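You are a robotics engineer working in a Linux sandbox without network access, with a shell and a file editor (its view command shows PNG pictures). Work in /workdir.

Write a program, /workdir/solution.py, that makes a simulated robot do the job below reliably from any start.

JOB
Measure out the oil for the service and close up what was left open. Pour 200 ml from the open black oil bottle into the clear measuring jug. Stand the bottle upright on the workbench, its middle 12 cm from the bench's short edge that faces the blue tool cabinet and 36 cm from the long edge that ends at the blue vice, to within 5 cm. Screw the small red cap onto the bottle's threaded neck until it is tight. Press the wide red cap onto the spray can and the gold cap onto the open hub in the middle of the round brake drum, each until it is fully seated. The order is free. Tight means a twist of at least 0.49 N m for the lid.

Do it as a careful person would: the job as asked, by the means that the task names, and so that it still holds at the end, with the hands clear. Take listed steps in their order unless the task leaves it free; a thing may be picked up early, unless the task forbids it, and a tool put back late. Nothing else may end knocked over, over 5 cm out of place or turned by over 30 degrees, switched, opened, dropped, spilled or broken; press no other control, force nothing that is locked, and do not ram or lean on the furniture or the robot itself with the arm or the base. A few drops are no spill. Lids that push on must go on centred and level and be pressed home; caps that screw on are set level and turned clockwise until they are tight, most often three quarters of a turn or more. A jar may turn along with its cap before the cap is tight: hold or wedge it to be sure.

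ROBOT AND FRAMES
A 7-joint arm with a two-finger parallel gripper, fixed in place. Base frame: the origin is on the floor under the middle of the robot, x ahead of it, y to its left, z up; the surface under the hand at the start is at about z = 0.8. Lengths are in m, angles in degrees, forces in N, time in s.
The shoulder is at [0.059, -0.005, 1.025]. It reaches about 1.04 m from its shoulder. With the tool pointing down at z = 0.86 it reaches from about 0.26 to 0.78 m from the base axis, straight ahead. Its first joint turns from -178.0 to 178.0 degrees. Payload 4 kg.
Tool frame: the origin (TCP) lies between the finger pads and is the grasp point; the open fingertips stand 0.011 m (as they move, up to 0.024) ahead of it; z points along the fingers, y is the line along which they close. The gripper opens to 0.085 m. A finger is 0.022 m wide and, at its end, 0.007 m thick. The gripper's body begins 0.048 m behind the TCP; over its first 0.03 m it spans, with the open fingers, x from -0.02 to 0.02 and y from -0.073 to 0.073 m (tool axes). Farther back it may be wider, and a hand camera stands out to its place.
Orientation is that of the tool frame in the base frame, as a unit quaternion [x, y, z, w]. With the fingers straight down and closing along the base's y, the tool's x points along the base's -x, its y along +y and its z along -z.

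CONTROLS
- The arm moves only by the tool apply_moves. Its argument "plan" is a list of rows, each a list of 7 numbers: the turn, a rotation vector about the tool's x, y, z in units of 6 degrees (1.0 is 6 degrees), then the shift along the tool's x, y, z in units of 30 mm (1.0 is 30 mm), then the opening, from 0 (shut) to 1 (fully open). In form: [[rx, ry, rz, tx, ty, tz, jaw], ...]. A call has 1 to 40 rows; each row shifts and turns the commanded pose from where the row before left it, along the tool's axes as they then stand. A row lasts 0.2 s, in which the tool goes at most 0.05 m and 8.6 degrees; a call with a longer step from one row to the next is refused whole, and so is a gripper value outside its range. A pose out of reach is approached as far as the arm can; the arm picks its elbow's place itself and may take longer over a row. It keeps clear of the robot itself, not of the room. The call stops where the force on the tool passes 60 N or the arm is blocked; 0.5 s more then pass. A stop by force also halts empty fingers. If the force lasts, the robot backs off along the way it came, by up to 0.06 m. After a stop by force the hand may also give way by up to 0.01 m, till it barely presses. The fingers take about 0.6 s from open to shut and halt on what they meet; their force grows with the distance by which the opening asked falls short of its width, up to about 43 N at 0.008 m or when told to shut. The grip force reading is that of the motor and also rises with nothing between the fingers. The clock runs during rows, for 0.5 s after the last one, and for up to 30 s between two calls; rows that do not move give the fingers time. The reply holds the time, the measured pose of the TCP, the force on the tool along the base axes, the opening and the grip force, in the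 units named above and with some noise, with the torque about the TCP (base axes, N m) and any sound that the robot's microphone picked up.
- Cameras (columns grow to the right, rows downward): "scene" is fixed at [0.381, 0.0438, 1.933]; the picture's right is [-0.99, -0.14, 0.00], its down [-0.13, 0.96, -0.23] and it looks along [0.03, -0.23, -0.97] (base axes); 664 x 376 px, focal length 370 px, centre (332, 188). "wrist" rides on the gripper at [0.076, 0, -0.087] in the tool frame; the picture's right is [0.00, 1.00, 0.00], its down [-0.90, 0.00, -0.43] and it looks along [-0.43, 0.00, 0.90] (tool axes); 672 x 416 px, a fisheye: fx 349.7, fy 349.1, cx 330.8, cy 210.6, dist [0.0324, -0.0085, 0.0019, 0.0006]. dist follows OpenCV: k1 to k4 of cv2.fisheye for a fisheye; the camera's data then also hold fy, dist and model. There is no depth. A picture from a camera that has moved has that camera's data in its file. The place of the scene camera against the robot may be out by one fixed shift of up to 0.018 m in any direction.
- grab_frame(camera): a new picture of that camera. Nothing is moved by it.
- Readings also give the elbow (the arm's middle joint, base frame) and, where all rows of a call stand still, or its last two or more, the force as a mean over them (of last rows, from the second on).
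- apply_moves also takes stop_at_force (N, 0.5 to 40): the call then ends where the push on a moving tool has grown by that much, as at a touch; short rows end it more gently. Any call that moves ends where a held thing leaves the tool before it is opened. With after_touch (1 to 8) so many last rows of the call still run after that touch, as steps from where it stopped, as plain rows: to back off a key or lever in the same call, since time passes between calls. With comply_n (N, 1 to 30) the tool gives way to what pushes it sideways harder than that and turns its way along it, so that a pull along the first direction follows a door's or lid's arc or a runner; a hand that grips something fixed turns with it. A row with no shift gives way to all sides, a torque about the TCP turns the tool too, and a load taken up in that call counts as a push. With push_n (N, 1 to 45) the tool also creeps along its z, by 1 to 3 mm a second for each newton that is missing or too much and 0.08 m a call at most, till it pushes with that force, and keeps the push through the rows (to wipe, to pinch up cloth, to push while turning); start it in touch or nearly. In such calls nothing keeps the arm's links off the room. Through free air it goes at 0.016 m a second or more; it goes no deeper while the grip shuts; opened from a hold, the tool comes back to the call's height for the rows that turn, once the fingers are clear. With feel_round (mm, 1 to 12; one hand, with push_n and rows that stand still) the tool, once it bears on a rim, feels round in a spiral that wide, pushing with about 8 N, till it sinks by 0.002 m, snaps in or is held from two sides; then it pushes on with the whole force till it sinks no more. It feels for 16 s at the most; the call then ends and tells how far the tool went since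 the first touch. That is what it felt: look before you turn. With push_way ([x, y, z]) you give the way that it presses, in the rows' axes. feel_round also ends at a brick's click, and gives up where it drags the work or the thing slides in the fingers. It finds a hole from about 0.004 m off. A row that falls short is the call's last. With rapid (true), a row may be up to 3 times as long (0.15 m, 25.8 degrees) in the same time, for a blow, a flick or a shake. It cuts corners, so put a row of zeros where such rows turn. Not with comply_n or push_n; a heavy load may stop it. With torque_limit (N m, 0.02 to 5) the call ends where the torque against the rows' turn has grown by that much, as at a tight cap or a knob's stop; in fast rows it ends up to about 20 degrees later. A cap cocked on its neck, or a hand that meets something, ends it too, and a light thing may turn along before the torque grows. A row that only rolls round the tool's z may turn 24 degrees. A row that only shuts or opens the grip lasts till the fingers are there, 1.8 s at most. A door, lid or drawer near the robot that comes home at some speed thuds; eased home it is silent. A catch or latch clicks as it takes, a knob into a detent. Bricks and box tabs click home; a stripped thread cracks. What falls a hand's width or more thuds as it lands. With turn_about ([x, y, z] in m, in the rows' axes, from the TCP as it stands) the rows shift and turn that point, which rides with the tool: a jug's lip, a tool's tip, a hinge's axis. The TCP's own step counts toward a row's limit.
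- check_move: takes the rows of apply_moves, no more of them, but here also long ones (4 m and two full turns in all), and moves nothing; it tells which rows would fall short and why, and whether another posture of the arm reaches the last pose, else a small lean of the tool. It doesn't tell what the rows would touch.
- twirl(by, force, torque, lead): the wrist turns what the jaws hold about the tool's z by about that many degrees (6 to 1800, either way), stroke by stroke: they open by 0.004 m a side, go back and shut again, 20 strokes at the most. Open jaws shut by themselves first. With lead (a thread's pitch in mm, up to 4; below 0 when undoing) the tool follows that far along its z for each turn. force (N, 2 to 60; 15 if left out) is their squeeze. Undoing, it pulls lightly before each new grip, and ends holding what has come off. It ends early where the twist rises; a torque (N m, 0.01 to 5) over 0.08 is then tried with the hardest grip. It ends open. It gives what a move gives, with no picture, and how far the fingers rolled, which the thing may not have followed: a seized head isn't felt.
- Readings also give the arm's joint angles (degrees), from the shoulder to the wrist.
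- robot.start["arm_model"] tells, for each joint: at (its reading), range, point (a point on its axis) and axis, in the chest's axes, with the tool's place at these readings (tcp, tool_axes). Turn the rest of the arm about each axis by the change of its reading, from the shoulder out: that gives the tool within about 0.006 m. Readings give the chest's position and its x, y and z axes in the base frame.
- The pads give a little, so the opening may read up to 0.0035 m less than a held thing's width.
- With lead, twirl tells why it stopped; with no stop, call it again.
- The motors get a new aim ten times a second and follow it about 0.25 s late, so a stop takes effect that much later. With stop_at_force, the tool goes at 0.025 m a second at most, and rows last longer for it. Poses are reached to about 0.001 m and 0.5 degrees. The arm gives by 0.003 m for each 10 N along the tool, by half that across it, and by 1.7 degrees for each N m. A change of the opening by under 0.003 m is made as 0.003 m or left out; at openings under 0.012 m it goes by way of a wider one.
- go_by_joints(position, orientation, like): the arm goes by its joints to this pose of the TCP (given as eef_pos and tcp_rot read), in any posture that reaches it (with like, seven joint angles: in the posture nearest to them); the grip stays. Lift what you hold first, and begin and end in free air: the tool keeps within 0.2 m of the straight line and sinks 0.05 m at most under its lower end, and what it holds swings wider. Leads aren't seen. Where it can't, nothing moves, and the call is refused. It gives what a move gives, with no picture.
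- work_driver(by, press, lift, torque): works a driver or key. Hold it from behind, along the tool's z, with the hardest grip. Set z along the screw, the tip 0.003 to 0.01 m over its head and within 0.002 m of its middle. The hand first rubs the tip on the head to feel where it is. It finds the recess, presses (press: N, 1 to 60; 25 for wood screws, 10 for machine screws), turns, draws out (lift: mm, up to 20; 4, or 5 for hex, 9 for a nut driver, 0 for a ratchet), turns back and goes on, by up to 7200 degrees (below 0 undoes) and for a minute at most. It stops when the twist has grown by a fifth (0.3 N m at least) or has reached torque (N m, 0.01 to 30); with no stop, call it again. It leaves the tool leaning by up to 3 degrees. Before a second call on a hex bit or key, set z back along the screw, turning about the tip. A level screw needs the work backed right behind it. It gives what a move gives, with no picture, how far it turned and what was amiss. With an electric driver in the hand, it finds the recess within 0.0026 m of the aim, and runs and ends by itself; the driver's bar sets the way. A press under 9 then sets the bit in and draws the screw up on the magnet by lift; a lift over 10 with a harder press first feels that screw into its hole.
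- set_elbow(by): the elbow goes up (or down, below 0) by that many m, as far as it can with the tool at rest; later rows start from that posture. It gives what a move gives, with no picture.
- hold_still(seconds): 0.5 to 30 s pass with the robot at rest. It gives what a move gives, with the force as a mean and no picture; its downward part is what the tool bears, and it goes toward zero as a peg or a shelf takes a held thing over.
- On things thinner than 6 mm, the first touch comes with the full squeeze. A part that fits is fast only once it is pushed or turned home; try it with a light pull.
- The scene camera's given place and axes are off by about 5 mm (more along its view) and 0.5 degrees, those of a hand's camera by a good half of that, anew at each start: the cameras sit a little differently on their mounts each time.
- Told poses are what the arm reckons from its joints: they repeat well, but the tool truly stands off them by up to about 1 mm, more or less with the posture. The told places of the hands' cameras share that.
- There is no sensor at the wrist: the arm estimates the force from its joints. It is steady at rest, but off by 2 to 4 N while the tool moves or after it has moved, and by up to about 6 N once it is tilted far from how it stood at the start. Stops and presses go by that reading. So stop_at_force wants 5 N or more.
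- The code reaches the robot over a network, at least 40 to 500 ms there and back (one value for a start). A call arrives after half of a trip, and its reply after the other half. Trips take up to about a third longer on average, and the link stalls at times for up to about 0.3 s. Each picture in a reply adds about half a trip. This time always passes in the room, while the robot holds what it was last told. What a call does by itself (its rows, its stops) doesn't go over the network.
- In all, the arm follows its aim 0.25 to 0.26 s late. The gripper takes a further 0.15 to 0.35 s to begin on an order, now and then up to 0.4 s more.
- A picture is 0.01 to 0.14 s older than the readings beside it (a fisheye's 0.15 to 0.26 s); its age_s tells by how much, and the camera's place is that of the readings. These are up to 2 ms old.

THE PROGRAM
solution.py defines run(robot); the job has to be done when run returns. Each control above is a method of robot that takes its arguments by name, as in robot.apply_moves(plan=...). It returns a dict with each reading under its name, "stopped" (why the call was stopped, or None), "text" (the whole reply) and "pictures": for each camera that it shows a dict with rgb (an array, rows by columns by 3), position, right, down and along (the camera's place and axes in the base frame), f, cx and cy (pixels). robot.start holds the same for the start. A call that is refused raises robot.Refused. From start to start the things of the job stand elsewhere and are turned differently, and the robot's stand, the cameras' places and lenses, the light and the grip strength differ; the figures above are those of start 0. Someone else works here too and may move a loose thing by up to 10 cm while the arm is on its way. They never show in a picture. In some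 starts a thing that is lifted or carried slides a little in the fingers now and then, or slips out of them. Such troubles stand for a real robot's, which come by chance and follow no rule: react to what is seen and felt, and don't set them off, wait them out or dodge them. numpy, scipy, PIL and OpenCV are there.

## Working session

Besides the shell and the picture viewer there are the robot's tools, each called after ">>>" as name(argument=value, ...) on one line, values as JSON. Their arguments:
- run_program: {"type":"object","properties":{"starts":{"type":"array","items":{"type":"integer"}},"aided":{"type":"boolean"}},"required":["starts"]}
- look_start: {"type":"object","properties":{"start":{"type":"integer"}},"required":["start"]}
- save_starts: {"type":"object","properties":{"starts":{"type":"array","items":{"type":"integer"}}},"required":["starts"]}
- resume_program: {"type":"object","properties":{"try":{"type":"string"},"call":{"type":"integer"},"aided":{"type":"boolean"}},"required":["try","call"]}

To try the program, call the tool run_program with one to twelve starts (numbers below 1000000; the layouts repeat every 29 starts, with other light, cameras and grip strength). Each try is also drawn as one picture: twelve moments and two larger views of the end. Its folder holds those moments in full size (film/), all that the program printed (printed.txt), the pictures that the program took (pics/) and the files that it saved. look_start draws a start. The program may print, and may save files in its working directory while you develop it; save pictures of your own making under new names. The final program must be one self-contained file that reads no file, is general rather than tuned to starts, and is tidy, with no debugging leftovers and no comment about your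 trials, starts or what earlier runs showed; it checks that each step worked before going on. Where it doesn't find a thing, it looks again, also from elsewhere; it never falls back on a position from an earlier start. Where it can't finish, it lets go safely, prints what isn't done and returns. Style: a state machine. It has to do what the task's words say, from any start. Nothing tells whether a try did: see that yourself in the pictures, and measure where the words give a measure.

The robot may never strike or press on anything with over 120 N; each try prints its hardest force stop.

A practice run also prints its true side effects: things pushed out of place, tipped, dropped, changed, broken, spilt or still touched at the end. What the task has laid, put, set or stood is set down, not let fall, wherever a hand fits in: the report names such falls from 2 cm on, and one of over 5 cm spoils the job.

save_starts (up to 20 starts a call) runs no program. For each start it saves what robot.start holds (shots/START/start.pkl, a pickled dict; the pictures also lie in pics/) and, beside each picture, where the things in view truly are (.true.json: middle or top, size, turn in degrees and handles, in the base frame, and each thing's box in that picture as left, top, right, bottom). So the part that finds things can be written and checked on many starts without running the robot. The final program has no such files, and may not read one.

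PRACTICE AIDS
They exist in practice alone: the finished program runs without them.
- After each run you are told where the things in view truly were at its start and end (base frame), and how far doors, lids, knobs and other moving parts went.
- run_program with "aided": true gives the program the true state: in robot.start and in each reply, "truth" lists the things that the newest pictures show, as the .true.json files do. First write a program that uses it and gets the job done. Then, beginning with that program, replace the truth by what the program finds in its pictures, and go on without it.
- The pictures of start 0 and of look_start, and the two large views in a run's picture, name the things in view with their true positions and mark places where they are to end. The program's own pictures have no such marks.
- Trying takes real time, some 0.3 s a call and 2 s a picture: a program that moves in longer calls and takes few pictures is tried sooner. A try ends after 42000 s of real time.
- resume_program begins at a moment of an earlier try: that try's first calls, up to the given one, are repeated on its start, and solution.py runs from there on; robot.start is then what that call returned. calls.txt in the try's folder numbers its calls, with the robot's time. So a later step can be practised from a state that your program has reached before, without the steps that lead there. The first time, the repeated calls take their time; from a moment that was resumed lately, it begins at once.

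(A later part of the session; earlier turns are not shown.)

```bash
cd /workdir; grep REACH runs/039_start23/log.txt | cut -c1-260; echo; cut -c1-260 runs/039_start21/log.txt | head -40
```

```text
  79.5 REACH 0.2 True r 0.673 err [-0.  -0.  -0.3] F [-0.96, 1.14, -6.43] [0.088, 0.329, 0.618] [27.8, 12.1, -0.5, 118.0, -11.4, -20.1, 9.3] None
  81.7 REACH 0.2 True r 0.693 err [-0.1  0.5  0.2] F [0.81, 2.15, -6.21] [0.105, 0.349, 0.638] [27.8, 14.4, -0.3, 114.7, -11.4, -19.0, 9.4] None
  83.8 REACH 0.2 True r 0.713 err [ 0.5 -0.  -0.3] F [0.66, 0.51, -7.2] [0.122, 0.369, 0.659] [27.5, 16.8, -0.3, 111.3, -11.1, -18.0, 9.3] None
  85.9 REACH 0.2 True r 0.733 err [-0.8 -0.1 -0.2] F [0.41, 1.42, -7.81] [0.136, 0.388, 0.677] [27.6, 18.9, 0.0, 108.0, -11.2, -16.8, 9.5] None
  88.1 REACH 0.2 True r 0.753 err [ 0.2  0.1 -0.1] F [0.69, 1.19, -8.36] [0.153, 0.409, 0.699] [27.7, 21.3, 0.3, 104.2, -11.2, -15.4, 9.6] None
  90.1 REACH 0.2 True r 0.773 err [0.2 0.2 0.2] F [0.73, 0.91, -8.18] [0.169, 0.429, 0.719] [27.7, 23.6, 0.6, 100.5, -11.3, -13.9, 9.7] None
  92.2 REACH 0.2 True r 0.793 err [-0.1  0.1 -0.5] F [0.39, 0.21, -7.55] [0.184, 0.449, 0.738] [27.8, 25.9, 0.9, 96.8, -11.4, -12.4, 9.7] None
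  94.5 REACH 0.2 True r 0.813 err [0.2 0.1 0.4] F [-0.69, 0.85, -6.69] [0.199, 0.469, 0.758] [28.1, 28.2, 1.5, 92.7, -11.6, -10.6, 9.8] None
  96.5 REACH 0.2 True r 0.833 err [-0.5  0.2 -0.5] F [0.07, 1.34, -6.79] [0.214, 0.488, 0.778] [28.2, 30.5, 2.0, 88.7, -11.8, -8.9, 9.9] None
  98.8 REACH 0.2 True r 0.853 err [ 0.8 -0.   0.4] F [0.68, 0.69, -6.94] [0.229, 0.509, 0.798] [28.3, 32.9, 2.5, 84.2, -11.9, -6.7, 9.8] None
 100.8 REACH 0.2 True r 0.873 err [-0.2 -0.3  0.1] F [1.93, 0.54, -7.81] [0.243, 0.527, 0.817] [28.5, 35.3, 3.1, 80.2, -12.1, -5.3, 9.8] None
 103.7 REACH 0.2 True r 0.893 err [ 0.1 -0.2  0.2] F [0.49, 1.7, -6.64] [0.259, 0.548, 0.838] [28.6, 37.9, 3.7, 75.1, -12.4, -2.7, 9.6] None
 105.8 REACH 0.2 True r 0.913 err [-0.3 -0.2 -0.1] F [0.51, 1.12, -6.55] [0.274, 0.567, 0.858] [28.9, 40.5, 4.6, 70.3, -12.7, -0.4, 9.3] None
 108.0 REACH 0.2 True r 0.933 err [0.1 0.4 0.1] F [1.36, 0.95, -7.29] [0.29, 0.588, 0.878] [29.5, 43.4, 6.0, 64.8, -12.9, 2.4, 8.8] None
 110.0 REACH 0.2 True r 0.953 err [ 0.7  0.2 -7.8] F [1.49, 0.38, -6.23] [0.307, 0.61, 0.898] [29.5, 46.8, 7.1, 58.7, -13.3, 5.9, 8.1] None
 112.5 REACH 0.2 True r 0.973 err [   2.1    1.6 -184.3] F [1.32, 0.77, -5.21] [0.369, 0.657, 0.921] [29.5, 61.1, 7.8, 52.3, -12.9, 8.6, 6.9] the arm was blocked; the commanded pose is now the measured one
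 128.6 REACH 0.32 True r 0.673 err [ 0.7 -0.4  0.5] F [0.23, 1.24, -7.65] [0.03, 0.33, 0.619] [24.9, 4.1, -3.9, 103.1, -127.1, -5.4, 125.8] None
 130.8 REACH 0.32 True r 0.693 err [ 0.2  0.3 -0.4] F [0.83, -0.05, -7.62] [0.048, 0.348, 0.639] [27.6, 6.6, -0.8, 100.8, -123.5, -4.7, 122.2] None
 132.8 REACH 0.32 True r 0.713 err [-0.5 -0.4  0.7] F [0.89, 2.66, -7.08] [0.068, 0.369, 0.659] [21.6, 9.4, -7.7, 97.0, -128.2, -6.4, 127.9] None
 135.8 REACH 0.32 True r 0.733 err [ 0.3 -0.1  0.7] F [0.77, 0.31, -7.53] [0.089, 0.39, 0.68] [19.7, 12.3, -10.2, 93.5, -128.9, -7.4, 129.3] None
 137.9 REACH 0.32 True r 0.753 err [-0.3  0.1  0.4] F [2.66, 1.19, -8.76] [0.107, 0.409, 0.699] [20.9, 14.8, -9.0, 90.6, -128.0, -7.5, 128.6] None
 140.8 REACH 0.32 True r 0.773 err [ 0.3 -0.   0. ] F [2.97, 0.52, -7.33] [0.127, 0.43, 0.719] [19.0, 17.7, -11.9, 86.4, -132.3, -9.5, 134.0] None
 142.8 REACH 0.32 True r 0.793 err [-0.4  0.4  0.3] F [0.55, 0.82, -8.03] [0.145, 0.448, 0.739] [18.9, 20.3, -12.4, 83.2, -131.7, -9.8, 133.7] None
 145.1 REACH 0.32 True r 0.813 err [-0.2 -0.7 -0.6] F [1.62, 0.53, -8.85] [0.165, 0.469, 0.759] [17.4, 23.3, -15.3, 78.9, -131.9, -12.1, 135.8] None
 147.3 REACH 0.32 True r 0.833 err [0.6 0.2 0.3] F [0.04, 1.6, -7.21] [0.185, 0.49, 0.78] [17.0, 26.4, -16.8, 74.3, -133.5, -13.9, 138.7] None
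 149.3 REACH 0.32 True r 0.853 err [-0.2  0.1  0.5] F [1.36, 0.81, -7.73] [0.205, 0.509, 0.799] [16.1, 29.4, -19.3, 69.8, -133.7, -15.9, 140.6] None
 151.5 REACH 0.32 True r 0.873 err [ 0.4 -0.  -1.6] F [-0.4, -0.33, -7.89] [0.225, 0.53, 0.82] [16.0, 32.6, -20.7, 65.1, -134.5, -17.7, 143.0] None
 153.7 REACH 0.32 True r 0.893 err [-0.2 -0.3  0.9] F [0.91, 0.64, -8.39] [0.245, 0.549, 0.839] [15.7, 35.9, -23.3, 59.5, -134.7, -20.5, 145.7] None
 155.9 REACH 0.32 True r 0.913 err [ 0.3  0.5 -0.2] F [0.41, 0.42, -7.44] [0.265, 0.57, 0.86] [16.6, 39.3, -23.8, 53.7, -136.8, -22.8, 149.4] None
 158.1 REACH 0.32 True r 0.933 err [-0.1 -0.2  0.1] F [1.42, 1.49, -8.08] [0.284, 0.589, 0.879] [16.8, 42.9, -26.1, 47.4, -136.9, -25.6, 152.5] None
 161.1 REACH 0.32 True r 0.953 err [ 0.  -0.3  0.6] F [0.32, 1.06, -6.13] [0.305, 0.608, 0.899] [17.6, 46.8, -28.2, 40.3, -136.8, -28.4, 155.8] None
 163.4 REACH 0.32 False r 0.973 err [  21.     6.6 -299.6] F [1.16, 1.26, -4.19] [0.394, 0.697, 0.941] [18.3, 69.9, -32.6, 32.4, -134.7, -31.6, 158.9] the arm was blocked; the commanded pose is now the measured one

   0.0 #0 survey survey (real 0)
  31.3   v06 survey {'drum': [0.621, -0.545], 'bottle': [0.516, -0.008], 'jug': [0.699, -0.059], 'can': [0.649, -0.328], 'wide cap': [0.701, -0.404], 'gold cap': [0.368, -0.453], 'small cap': [0.382, -0.298]} missed []
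  31.3 #18 choose survey (real 38)
  31.3 #18 take_bottle oil (real 38)
  46.9   v07 spot bottle moved 1.0 q [1.15 1.15 1.15 0.39 0.14] tilt 0 err [ 0.9 -1.1] true tilt 0
  61.5   v08 spot bottle moved 0.6 q [1.37 1.36 1.37 0.17 1.37] tilt 0 err [ 1.2 -0.5] true tilt 0
  76.5 TROUBLE the fingers don't hold the bottle
  76.5 #33 recover oil (real 93)
  77.9    #35 apply_moves {} [0.4971, 0.0099, 0.9982] F [-2.5, -1.1, -2.9] w 0.0365 stopped in row 2: the held thing left the tool; the commanded pose is now the measured one
  81.0    #37 apply_moves {} [0.4961, 0.0108, 0.9983] F [-2.5, -0.3, 2.3] w 0.0365 stopped in row 3: the force on the tool passed its limit at 73 N (the readings are from after the stop); the commanded pose is now the measured one
  82.5 TROUBLE a move fell short: stopped in row 3: the force on the tool passed its limit at 73 N (the readings are from after the stop); the commanded pose is now the measured one
  82.5 #37 recover oil (real 103)
  87.8 #41 put_down oil (real 110)
  91.2   v09 refit bottle same 0.0 w 0.036 err [-30.3  60.9 -72.8] tilt 9 model 0.1
  91.2    #45 apply_moves {} [0.4638, -0.0182, 1.0037] F [-1.2, 0.1, -3.7] w 0.036 stopped in row 6: the force on the tool passed its limit at 70 N (the readings are from after the stop); the commanded pose is now the measured one
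  94.2 TROUBLE a move fell short: stopped in row 6: the force on the tool passed its limit at 70 N (the readings are from after the stop); the commanded pose is now the measured one
  94.2 TROUBLE a move fell short: stopped in row 6: the force on the tool passed its limit at 70 N (the readings are from after the stop); the commanded pose is now the measured one
  94.2 #45 recover oil (real 119)
  99.6 #49 put_down oil (real 126)
 102.6   v10 refit bottle same 0.0 w 0.036 err [-30.5  61.5 -72.4] tilt 9 model 0.2
 102.6    #53 apply_moves {} [0.4635, -0.0187, 1.0038] F [-1.4, 2.7, -3.4] w 0.036 stopped in row 6: the force on the tool passed its limit at 70 N (the readings are from after the stop); the commanded pose is now the measured one
 105.7 TROUBLE a move fell short: stopped in row 6: the force on the tool passed its limit at 70 N (the readings are from after the stop); the commanded pose is now the measured one
 105.7 TROUBLE a move fell short: stopped in row 6: the force on the tool passed its limit at 70 N (the readings are from after the stop); the commanded pose is now the measured one
 105.7 #53 recover oil (real 134)
 107.0    #55 apply_moves {'stop_at_force': 7} [0.4629, -0.0188, 1.0038] F [-1.4, 0.5, -4.9] w 0.036 stopped in row 2: the force on the tool changed by as much as was asked; the commanded pose now lies on the row's line, as far along as the tool got
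 110.2    #57 apply_moves {} [0.4625, -0.0188, 1.0541] F [-1.3, 0.4, -2.0] w 0.0848 heard: thud
 111.9    #58 apply_moves {} [0.4631, -0.0191, 1.1041] F [-1.0, 2.4, -2.3] w 0.0848 heard: thud
 111.9    MOVED bottle [0.314, 0.162, 0.171] (t=110.2) -> [0.228, 0.276, 0.029] yaw 55.0 tilt 90
 113.6 #58 survey oil (real 269)
 150.8   v16 survey {'drum': [0.621, -0.544], 'bottle': None, 'jug': [0.698, -0.059], 'can': [0.649, -0.328], 'wide cap': [0.701, -0.404], 'gold cap': [0.368, -0.453], 'small cap': [0.382, -0.298]} missed ['bottle']
 184.5   v22 survey {'bottle': None} missed ['bottle']
 213.3   v28 survey {'bottle': None} missed ['bottle']
 213.3 #115 choose survey (real 1184)
 213.3 #115 check_bottle bottle (real 1184)
 213.3 TROUBLE the bottle has not been found
 213.3 #115 recover bottle (real 1184)
 221.3 #119 survey bottle (real 1194)
 247.2   v34 survey {'drum': [0.621, -0.544], 'bottle': None, 'jug': [0.698, -0.059], 'can': [0.649, -0.328], 'wide cap': [0.701, -0.404], 'gold cap': [0.368, -0.453], 'small cap': [0.382, -0.297]} missed ['bottle']
 278.2   v40 survey {'bottle': None} missed ['bottle']
 304.9   v46 survey {'bottle': None} missed ['bottle']
```

View /workdir/runs/039_start21/film.png

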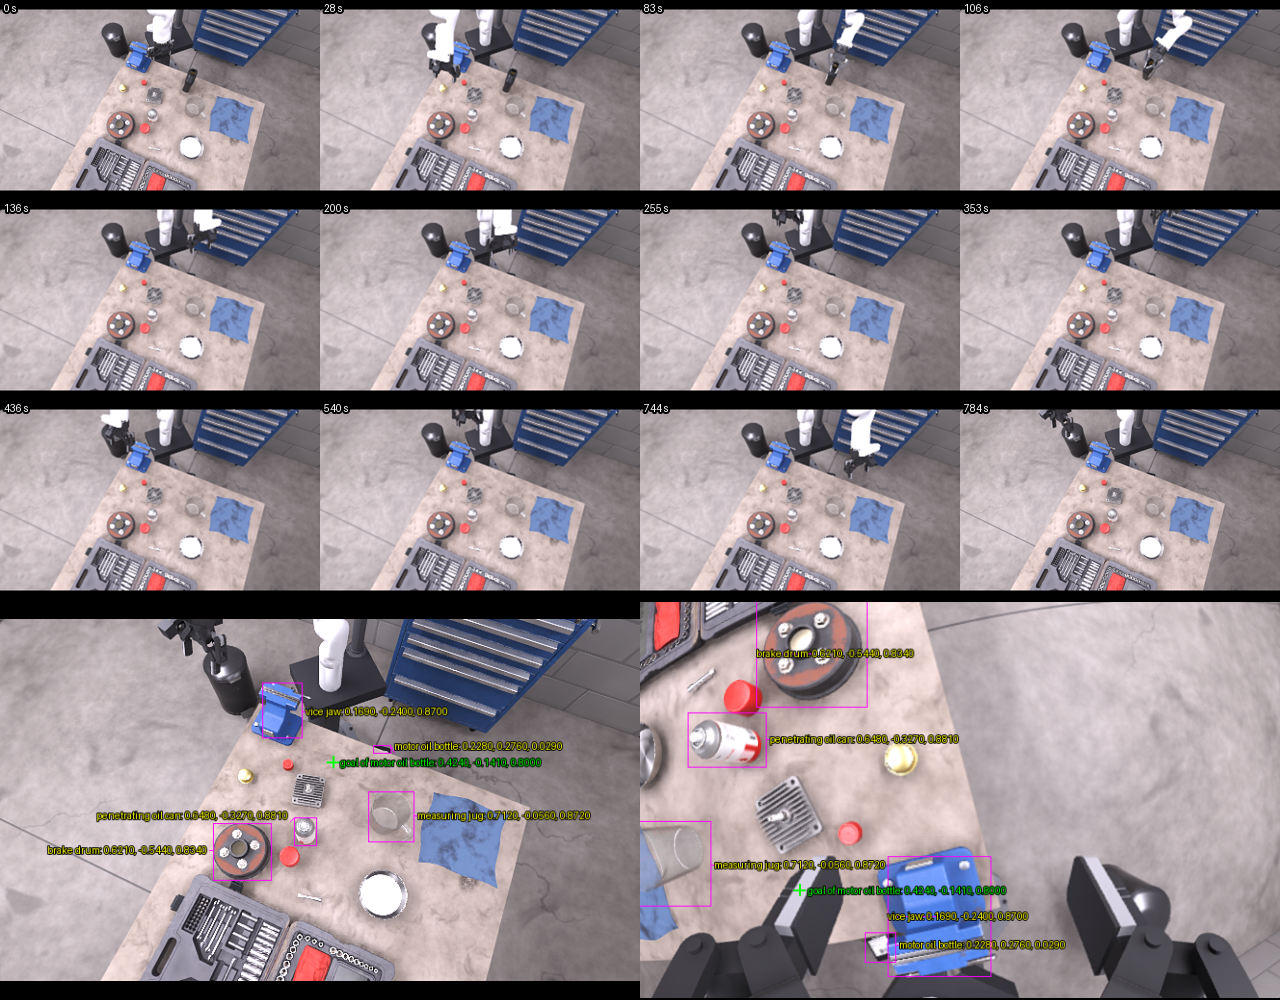

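```bash
cd /workdir; ls; ls dev; wc -l dev/p*.py; cat dev/p1_geometry.py
```

```text
__pycache__
dev
pics
runs
shots
solution.py
start0
bak
base0.py
build.sh
cam0.py
dbg1.py
dbg2.py
dbg3.py
dry.py
dryall.py
ed.py
exp1.py
exp10.py
exp11.py
exp12.py
exp13.py
exp14.py
exp15.py
exp2.py
exp3.py
exp4.py
exp5.py
exp6.py
exp7.py
exp8.py
exp9.py
kin0.py
layouts.json
lib.py
m_scene0.png
m_scene1.png
m_scene2.png
m_wrist0.png
m_wrist1.png
m_wrist2.png
mklay.py
mont.py
old_p6.txt
p1_geometry.py
p2_motion.py
p3_view.py
p4_find.py
p5_eye.py
p6_job.py
pk.py
plan29.py
show.py
sv.py
t1.py
t10.py
t11.py
t12.py
t13.py
t14.py
t15.py
t16.py
t2.py
t20.py
t21.py
t22.py
t23.py
t24.py
t25.py
t26.py
t27.py
t28.py
t29.py
t3.py
t30.py
t31.py
t32.py
t33.py
t34.py
t35.py
t36.py
t37.py
t38.py
t39.py
t4.py
t40.py
t41.py
t42.py
t43.py
t44.py
t45.py
t46.py
t47.py
t48.py
t5.py
t6.py
t7.py
t8.py
t9.py
tr.py
v.png
v0.png
v1.png
v2.png
v_bottle.png
v_can.png
v_drum.png
v_jug.png
v_vice.png
x_cal.py
x_log.py
x_nopour.py
x_oilviews.py
x_reach.py
x_survey.py
x_t.py
x_truth.py
x_weigh.py
  108 dev/p1_geometry.py
  352 dev/p2_motion.py
  193 dev/p3_view.py
  291 dev/p4_find.py
  287 dev/p5_eye.py
  720 dev/p6_job.py
    7 dev/pk.py
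   50 dev/plan29.py
 2008 total
"""Service job at the workbench: measure out 200 ml of oil, stand the bottle at its place, fit three caps.

The job is a state machine (class Job). Below it lie a motion layer (Kinematics, Room, Arm) and a vision layer
(View, Eye and the find_* / fit_* functions). Lengths are in m, angles in degrees, joint angles in radians.
"""
from collections import Counter, namedtuple
from copy import copy

import cv2
import numpy as np
from scipy import ndimage, optimize
from scipy.spatial.transform import Rotation

UP = np.array([0.0, 0.0, 1.0])
LEVEL = np.eye(3)
BENCH_Z = 0.8


class Trouble(Exception):
    """A step did not work out; the state machine decides how to go on."""


# ---------------------------------------------------------------------------------------------------- geometry

def unit(v):
    v = np.asarray(v, float)
    return v / np.linalg.norm(v, axis=-1, keepdims=True)


def turn(axis, degrees):
    return Rotation.from_rotvec(unit(axis) * np.radians(degrees)).as_matrix()


def heading(azimuth):
    return np.array([np.cos(np.radians(azimuth)), np.sin(np.radians(azimuth)), 0.0])


def azimuth_of(v):
    return float(np.degrees(np.arctan2(v[1], v[0])))


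def at(xy, height):
    """The point that lies this high over the bench."""
    return np.array([xy[0], xy[1], BENCH_Z + height])


def leaning(azimuth, lean):
    """Tool axes with the fingers leaning from straight down toward the azimuth, the camera on that side."""
    return turn(UP, azimuth) @ turn([0, 1, 0], -lean) @ np.diag([1.0, -1.0, -1.0])


def facing(rot):
    """The azimuth that leaning() takes for these tool axes."""
    return azimuth_of(rot[:, 1]) + 90


def wrapped(degrees, period=360):
    return (degrees + period / 2) % period - period / 2


def angle_between(a, b):
    return float(np.degrees(Rotation.from_matrix(a.T @ b).magnitude()))


def chain(outer, inner):
    """A pose (place, axes) that is given in the frame of another pose."""
    return outer[0] + outer[1] @ inner[0], outer[1] @ inner[1]


def undo(pose):
    return -pose[1].T @ pose[0], pose[1].T


def raised(pose, by):
    return pose[0] + by * UP, pose[1]


def backed(pose, by):
    return pose[0] - by * pose[1][:, 2], pose[1]


def rolled(pose, by):
    return pose[0], pose[1] @ turn(UP, by)


def slant(pose):
    """The angle between a pose's z axis and that of its frame."""
    return float(np.degrees(np.arccos(np.clip(pose[1][2, 2], -1, 1))))


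def apart(a, b):
    """The level distance of two places."""
    return float(np.linalg.norm(np.asarray(a)[:2] - np.asarray(b)[:2]))


def line(start, end, step=0.03, swing=6.0, count=None):
    """Evenly spaced poses from one pose (left out) to another."""
    (p0, r0), (p1, r1) = start, end
    spin = Rotation.from_matrix(r0.T @ r1).as_rotvec()
    n = count or max(1, int(np.ceil(max(np.linalg.norm(p1 - p0) / step, np.degrees(np.linalg.norm(spin)) / swing))))
    return [(p0 + (p1 - p0) * k / n, r0 @ Rotation.from_rotvec(spin * k / n).as_matrix()) for k in range(1, n + 1)]


def circle(radius, count=72):
    a = np.linspace(0, 2 * np.pi, count, endpoint=False)
    return radius * np.stack([np.cos(a), np.sin(a), 0 * a], 1)
```

```bash
cd /workdir; cat dev/p2_motion.py
```

```text
# ------------------------------------------------------------------------------------------------------ motion

def mirrored(balls):
    return [(x, s * y, z, r) for x, y, z, r in balls for s in ((1, -1) if y else (1,))]


# The hand as balls (x, y, z, radius) in the tool frame.
FINGER_BALLS = np.array(mirrored([(0, 0.046, 0.002, 0.011), (0, 0.048, -0.018, 0.013)]))
HAND_BALLS = np.array(mirrored([
    (0, 0.055, -0.045, 0.02), (0, 0.055, -0.075, 0.02), (0, 0.05, -0.1, 0.018), (0, 0.02, -0.078, 0.028),
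    (0, 0, -0.115, 0.04), (0, 0, -0.15, 0.04), (0, 0, -0.19, 0.04), (0, 0, -0.23, 0.042), (0, 0, -0.27, 0.047),
    (0.083, 0, -0.104, 0.022), (0.062, 0.03, -0.156, 0.025), (0.062, 0, -0.156, 0.025),
    (-0.038, 0, -0.105, 0.022), (-0.038, 0, -0.125, 0.022)]))
NO_BALLS = np.zeros((0, 4))
# The post on the robot's stand, and the head that it carries.
POST_XY, POST_RADIUS = np.array([-0.04, 0.17]), 0.025
HEAD_AT, HEAD_RADIUS = np.array([-0.04, 0.17, 1.5]), 0.075


def placed(balls, tcp, tool):
    """The centres of the tool frame's balls at each of a batch of poses."""
    return tcp[:, None] + balls[:, :3] @ tool.transpose(0, 2, 1)


def post_gap(centres, radii):
    """Least distance of the balls from the post, its head, and the unseen room behind the robot."""
    post = np.linalg.norm(centres[..., :2] - POST_XY, axis=-1) - POST_RADIUS
    head = np.linalg.norm(centres - HEAD_AT, axis=-1) - HEAD_RADIUS
    return np.minimum(np.minimum(post, head) - radii, centres[..., 0] + 0.25).min(-1, initial=1)


class Kinematics:
    """Forward and inverse kinematics for whole batches of postures."""

    def __init__(self, start):
        model = start["arm_model"]
        axes, origin = np.array(start["chest axes"]).T, np.array(start["chest position"])
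        self.rest = np.radians(model["at"])
        self.low, self.high = np.radians(model["range"]).T
        self.points = np.array(model["point"]) @ axes.T + origin
        self.axes = unit(np.array(model["axis"]) @ axes.T)
        self.tcp = axes @ np.array(model["tcp"]) + origin
        self.tool = Rotation.from_matrix(axes @ np.array(model["tool_axes"]).T).as_matrix()
        self.cross = np.array([np.cross(np.eye(3), a) for a in self.axes])

    def forward(self, q):
        """TCP, tool axes, joint points and joint axes of each posture."""
        change = np.atleast_2d(q) - self.rest
        rot, shift = np.tile(np.eye(3), (len(change), 1, 1)), np.zeros((len(change), 3))
        points, axes = np.empty((2, len(change), 7, 3))
        for i, k in enumerate(self.cross):
            points[:, i], axes[:, i] = rot @ self.points[i] + shift, rot @ self.axes[i]
            a = change[:, i, None, None]
            rot = rot @ (np.eye(3) + np.sin(a) * k + (1 - np.cos(a)) * (k @ k))
            shift = points[:, i] - rot @ self.points[i]
        return rot @ self.tcp + shift, rot @ self.tool, points, axes

    def inverse(self, p, rot, q, rounds=40):
        """Postures that reach the poses with the elbow swung as in the seeds q, and whether each one does."""
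        q = np.array(np.atleast_2d(q), float)
        swing = q[:, 2].copy()
        for k in range(rounds + 1):
            tcp, tool, points, axes = self.forward(q)
            spin = Rotation.from_matrix(rot @ tool.transpose(0, 2, 1)).as_rotvec()
            error = np.concatenate([p - tcp, 0.3 * spin], 1)
            if k == rounds:
                return q, np.linalg.norm(error, axis=1) < 0.001
            jac = np.concatenate([np.cross(axes, tcp[:, None] - points), 0.3 * axes], 2).transpose(0, 2, 1)
            damping = (1e-4 + 0.05 * (error ** 2).sum(1))[:, None, None] * np.eye(6)
            inverse = np.linalg.solve(jac @ jac.transpose(0, 2, 1) + damping, jac).transpose(0, 2, 1)
            step = (inverse @ error[..., None])[..., 0]
            if k < rounds - 4:
                ease = np.maximum(0, self.low + 0.3 - q) - np.maximum(0, q - self.high + 0.3)
                ease[:, 2] += 0.3 * (swing - q[:, 2])
                step += ease - (inverse @ (jac @ ease[..., None]))[..., 0]
            step /= np.maximum(1, np.abs(step).max(1) / 0.4)[:, None]
            q = np.clip(q + step, self.low + 0.04, self.high - 0.04)

    def in_reach(self, p, rot):
        """Whether the wrist's middle lies within the arm's length of the shoulder at these poses."""
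        shoulder, elbow, wrist = self.points[[1, 3, 5]]
        length = np.linalg.norm(elbow - shoulder) + np.linalg.norm(wrist - elbow)
        return np.linalg.norm(p + rot @ ((wrist - self.tcp) @ self.tool) - shoulder, axis=-1) < length + 0.01

    def strain(self, q):
        """How awkward postures are: joints near their ends, the elbow swung out or behind the shoulder."""
        near = np.maximum(0, 0.35 - np.minimum(q - self.low, self.high - q))
        return 12 * (near ** 2).sum(-1) + 0.5 * q[..., 2] ** 2 + np.minimum(0, q[..., 1] + 0.3) ** 2

    def seeds(self, p):
        facing = np.arctan2(p[1], p[0] - self.points[0, 0])
        wrists = [(0, 0.9, 0, 0), (0, -0.7, 0, 0), (0, 0.9, 2, 0), (0, 0.9, -2, 0)]
        wrists += [(s * 1.5, b * 1.2, -s * b * 1.2, s * b * 0.6) for s in (1, -1) for b in (1, -1)]
        return np.array([[facing + aside + 0.7 * q3, 0.5, q3, 1.7, q5, q6, q7]
                         for q5, q6, q7, aside in wrists for q3 in (0, 0.7, -0.7)])


class Room:
    """What the arm has to keep clear of: upright things of known shape, and mapped clutter of known height."""

    def __init__(self):
        self.things = {}
        self.layers = []

    def put(self, name, *posts):
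        """Each post is (end, other end, radius, height): a rounded upright slab on the bench."""
        self.things[name] = posts

    def gap(self, centres, radii, skip=()):
        """Least distance of the balls (last axis) from the bench and from what stands on it."""
        xy, z = centres[..., :2], centres[..., 2]
        walls = [(grid.read(distance, xy), height) for grid, distance, height in self.layers]
        for name, posts in self.things.items():
            for a, b, radius, height in posts if name not in skip else ():
                along = np.clip((xy - a) @ (b - a) / max((b - a) @ (b - a), 1e-9), 0, 1)
                walls.append((np.linalg.norm(xy - a - along[..., None] * (b - a), axis=-1) - radius, height))
        least = z - (0 if "bench" in skip else BENCH_Z)
        for aside, height in walls:
            above = z - BENCH_Z - height
            outside = np.hypot(np.maximum(aside, 0), np.maximum(above, 0))
            least = np.minimum(least, outside + np.minimum(np.maximum(aside, above), 0))
        return (least - radii).min(-1, initial=1)


class Arm:
    """Plans and makes moves, and keeps the newest readings."""

    def __init__(self, robot, room):
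        self.robot, self.room = robot, room
        self.kin = Kinematics(robot.start)
        self.reply = robot.start
        self.sounds = ""
        self.jaw = 1.0
        self.load = NO_BALLS
        self.random = np.random.default_rng(0)

    @property
    def p(self):
        return np.array(self.reply["eef_pos"])

    @property
    def rot(self):
        return Rotation.from_quat(self.reply["tcp_rot"]).as_matrix()

    @property
    def pose(self):
        return self.p, self.rot

    @property
    def q(self):
        return np.radians(self.reply["joint angles"])

    @property
    def width(self):
        return self.reply["gripper_width"]

    def grips(self):
        """Whether something is squeezed between the fingers."""
        return self.reply["grasp_force"] > 4 and self.width > 0.012

    # Planning

    def hand_gap(self, tcp, tool, skip, load):
        """Least distance of the hand and its load from the room. Only fingers and load may skip the bench."""
        parts = (HAND_BALLS, set(skip) - {"bench"}), (FINGER_BALLS, skip), (load, skip)
        return np.min([self.room.gap(placed(balls, tcp, tool), balls[..., 3], free) for balls, free in parts], 0)

    def arm_gap(self, q, skip, load):
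        """Least distance of the arm from the room, and of arm, hand and load from the robot itself."""
        tcp, tool, points, _ = self.kin.forward(q)
        share = np.linspace(0, 1, 7)[:, None]
        upper = points[:, 1, None] * (1 - share) + points[:, 3, None] * share
        lower = points[:, 3, None] * (1 - share) + points[:, 5, None] * share
        links = np.concatenate([upper[:, 2:], lower], 1)
        trunk = np.concatenate([upper[:, :5], points[:, 1, None] - np.outer([0.08, 0.16, 0.24], UP)], 1)
        gaps = [self.room.gap(links, 0.06, set(skip) - {"bench"}), post_gap(links, 0.06)]
        for balls in (HAND_BALLS, FINGER_BALLS, load):
            centres = placed(balls, tcp, tool)
            own = np.linalg.norm(centres[:, :, None] - trunk[:, None], axis=-1).min(2) - balls[..., 3] - 0.065
            gaps += [own.min(1, initial=1), post_gap(centres, balls[..., 3])]
        return np.min(gaps, 0)

    def clearance(self, q):
        return np.minimum(self.hand_gap(*self.kin.forward(q)[:2], (), self.load), self.arm_gap(q, (), self.load))

    def postures(self, places, axes):
        """All postures found for each pose: their joint angles and the index of their pose."""
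        seeds = np.array([self.kin.seeds(p) for p in places])
        index = np.repeat(np.arange(len(places)), seeds.shape[1])
        q, reached = self.kin.inverse(places[index], axes[index], seeds.reshape(-1, 7))
        fresh = np.zeros(len(q), bool)
        fresh[np.unique(np.column_stack([index, np.round(q * 2)]), axis=0, return_index=True)[1]] = True
        return q[reached & fresh], index[reached & fresh]

    def options(self, paths, costs=0.0, skip=(), load=None, laden=range(99), here=False, wanted=0.03, least=0.008):
        """Ways to follow equally long paths of poses, best first: (cost, index of the path, first posture).

        The load is in the hand at the poses that laden names. With here, all begin in the arm's present posture.
        """
        places, axes = (np.array([[pose[part] for pose in path] for path in paths]) for part in (0, 1))
        loads = [(self.load if load is None else load) if k in laden else NO_BALLS for k in range(len(paths[0]))]
        gap = np.min([self.hand_gap(places[:, k], axes[:, k], skip, balls) for k, balls in enumerate(loads)], 0)
        index = np.flatnonzero((gap > least) & self.kin.in_reach(places, axes).all(1))
        q = np.tile(self.q, (len(index), 1))
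        if len(index) and not here:
            q, among = self.postures(places[index, 0], axes[index, 0])
            index = index[among]
        first, strain, gap = q, np.zeros(len(q)), gap[index]
        for k, balls in enumerate(loads):
            if not len(q):
                return []
            after, reached = self.kin.inverse(places[index, k], axes[index, k], q, 10)
            gap = np.minimum(gap, self.arm_gap(after, skip, balls))
            strain = np.maximum(strain, self.kin.strain(after))
            good = reached & (gap > least) & (np.abs(after - q).max(1) < 1.0)
            q, index, first, strain, gap = after[good], index[good], first[good], strain[good], gap[good]
        cost = strain + 2 * (np.maximum(0, wanted - gap) / wanted) ** 2 + 0.08 * np.abs(first - self.q).sum(1)
        cost += np.broadcast_to(costs, len(paths))[index]
        return [(cost[i], index[i], first[i]) for i in np.argsort(cost) if cost[i] < np.inf]

    def price(self, paths, costs=0.0, **limits):
        """The cost of the best way to follow one of these paths."""
        return min((option[0] for option in self.options(paths, costs, **limits)), default=np.inf)

    def route(self, goal, upright=None):
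        """Postures to pass on the way to a goal. An upright axis of the tool frame stays near the vertical."""
        start = self.q
        share = np.linspace(0, 1, 25)[:, None, None]
        ends = self.clearance(np.array([start, goal])) - 0.003

        def passable(near, far, gap):
            q = (near * (1 - share) + far * share).reshape(-1, 7)
            tcp, tool = self.kin.forward(q)[:2]
            away = np.linalg.norm(tcp - self.kin.forward(near)[0], axis=1)
            good = self.clearance(q) > np.minimum(0.035, gap + 0.15 * away)
            if upright is not None:
                good &= (tool @ upright)[:, 2] > np.cos(np.radians(28))
            return good.reshape(len(share), -1).all(0)

        half = ((start + goal) / 2)[None]
        if passable(start, half, ends[0])[0] and passable(goal, half, ends[1])[0]:
            return [goal]
        for spread in (0.2, 0.35, 0.5, 0.7, 1.0):
            mix = self.random.uniform(0, 1, (300, 1))
            vias = start * mix + goal * (1 - mix) + self.random.normal(0, spread, (300, 7)) * [1, 1, 0.3, 1, 1, 1, 1]
            vias = np.clip(vias, self.kin.low + 0.15, self.kin.high - 0.15)
            vias = vias[self.clearance(vias) > 0.04]
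            for end, gap in zip((start, goal), ends):
                vias = vias[passable(end, vias, gap)] if len(vias) else vias
            if len(vias):
                length = np.linalg.norm(vias - start, axis=1) + np.linalg.norm(vias - goal, axis=1)
                return [vias[np.argmin(length + self.kin.strain(vias))], goal]
        return None

    def hops(self, start, end):
        """A straight way in joint space, cut into pieces along which the tool goes nearly straight."""
        tcp = self.kin.forward(np.linspace(start, end, 9))[0]
        if np.linalg.norm(tcp - np.linspace(tcp[0], tcp[-1], 9), axis=1).max() < 0.04:
            return [end]
        return self.hops(start, (start + end) / 2) + self.hops((start + end) / 2, end)

    # Moving

    def call(self, control, **arguments):
        """Works one of the robot's controls. Tells whether it ran to its end."""
        self.reply = control(**arguments)
        self.sounds += "".join(text for text in self.reply["text"].splitlines() if text.startswith("heard"))
        return not self.reply["stopped"]

    def travel(self, goal, upright=None):
        """Goes to a posture by the joints. Tells whether it got there."""
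        way = self.route(goal, upright)
        if way is None:
            return False
        for a, b in zip([self.q] + way, way):
            for q in self.hops(a, b):
                tcp, tool = self.kin.forward(q)[:2]
                try:
                    arrived = self.call(self.robot.go_by_joints, position=tcp[0].tolist(), like=np.degrees(q).tolist(),
                                        orientation=Rotation.from_matrix(tool[0]).as_quat().tolist())
                except self.robot.Refused:
                    return False
                if not arrived:
                    raise Trouble("the arm was stopped on its way: " + self.reply["stopped"])
        return True

    def rise(self, by):
        """Lifts the hand straight up, if it can."""
        path = [raised(self.pose, by * share) for share in (0.5, 1)]
        if self.options([path], here=True, least=min(0, self.clearance(self.q[None])[0]) - 0.005):
            self.trace(path, 0.02)

    def reach(self, paths, costs=0.0, upright=None, **limits):
        """Goes to the beginning of the best of several paths and tells which one that is."""
        options = self.options(paths, costs, **limits)
        for count in (2, 4, 8, 16) if options else ():
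            for _, index, q in options[:count]:
                if self.travel(q, upright):
                    return index
            self.rise(0.06)
        raise Trouble("no way found for the arm")

    def follow(self, poses, step, swing, **options):
        """Straight moves through these poses. Tells whether the tool got to the last."""
        poses = [pose for a, b in zip([self.pose] + poses, poses) for pose in line(a, b, step, swing)]
        rows = []
        for (p0, r0), (p1, r1) in zip([self.pose] + poses, poses):
            spin = Rotation.from_matrix(r0.T @ r1).as_rotvec(degrees=True)
            rows.append([*(spin / 6).tolist(), *(r0.T @ (p1 - p0) / 0.03).tolist(), self.jaw])
        for k in range(0, len(rows), 40):
            p, rot = poses[k:k + 40][-1]
            if not self.call(self.robot.apply_moves, plan=rows[k:k + 40], **options):
                return False
            if np.linalg.norm(self.p - p) > 0.025 or angle_between(self.rot, rot) > 6:
                return False
        return True

    def trace(self, poses, step=0.03, swing=6.0):
        if not self.follow(poses, step, swing):
            raise Trouble("a move fell short: %s" % (self.reply["stopped"] or "out of reach"))

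    def withdraw(self, by):
        """Takes the push off the tool, which has given way to it, and lifts it."""
        clear = raised(self.pose, by)
        self.follow([clear], 0.02, 6)
        self.trace([clear], 0.02)

    def touch(self, pose, force):
        """Creeps toward a pose until something is felt. Tells whether something was."""
        return not self.follow([pose], 0.005, 3, stop_at_force=force)

    def press(self, force, rows, **options):
        """Pushes down with a force. The arm gives way inward as it does, and is led that way so as not to shove."""
        way = unit(-UP - 0.25 * heading(azimuth_of(self.p))) if not options else -UP
        self.call(self.robot.apply_moves, plan=[[0, 0, 0, 0, 0, 0, self.jaw]] * rows, push_n=force,
                  push_way=(way @ self.rot).tolist(), **options)

    def roll(self, turns, **options):
        """Turns the tool about its own axis, clockwise from above, by so many degrees a row."""
        if not self.call(self.robot.apply_moves, plan=[[0, 0, by / 6, 0, 0, 0, self.jaw] for by in turns], **options):
            raise Trouble("a turn was stopped: " + self.reply["stopped"])

    def grip(self, width):
        self.jaw = float(np.clip(width / 0.085, 0, 1))
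        self.call(self.robot.apply_moves, plan=[[0, 0, 0, 0, 0, 0, self.jaw]])

    def wait(self, seconds=0.5):
        """Rests, and gives the mean force on the tool."""
        self.call(self.robot.hold_still, seconds=seconds)
        return np.array(self.reply["mean force"])
```

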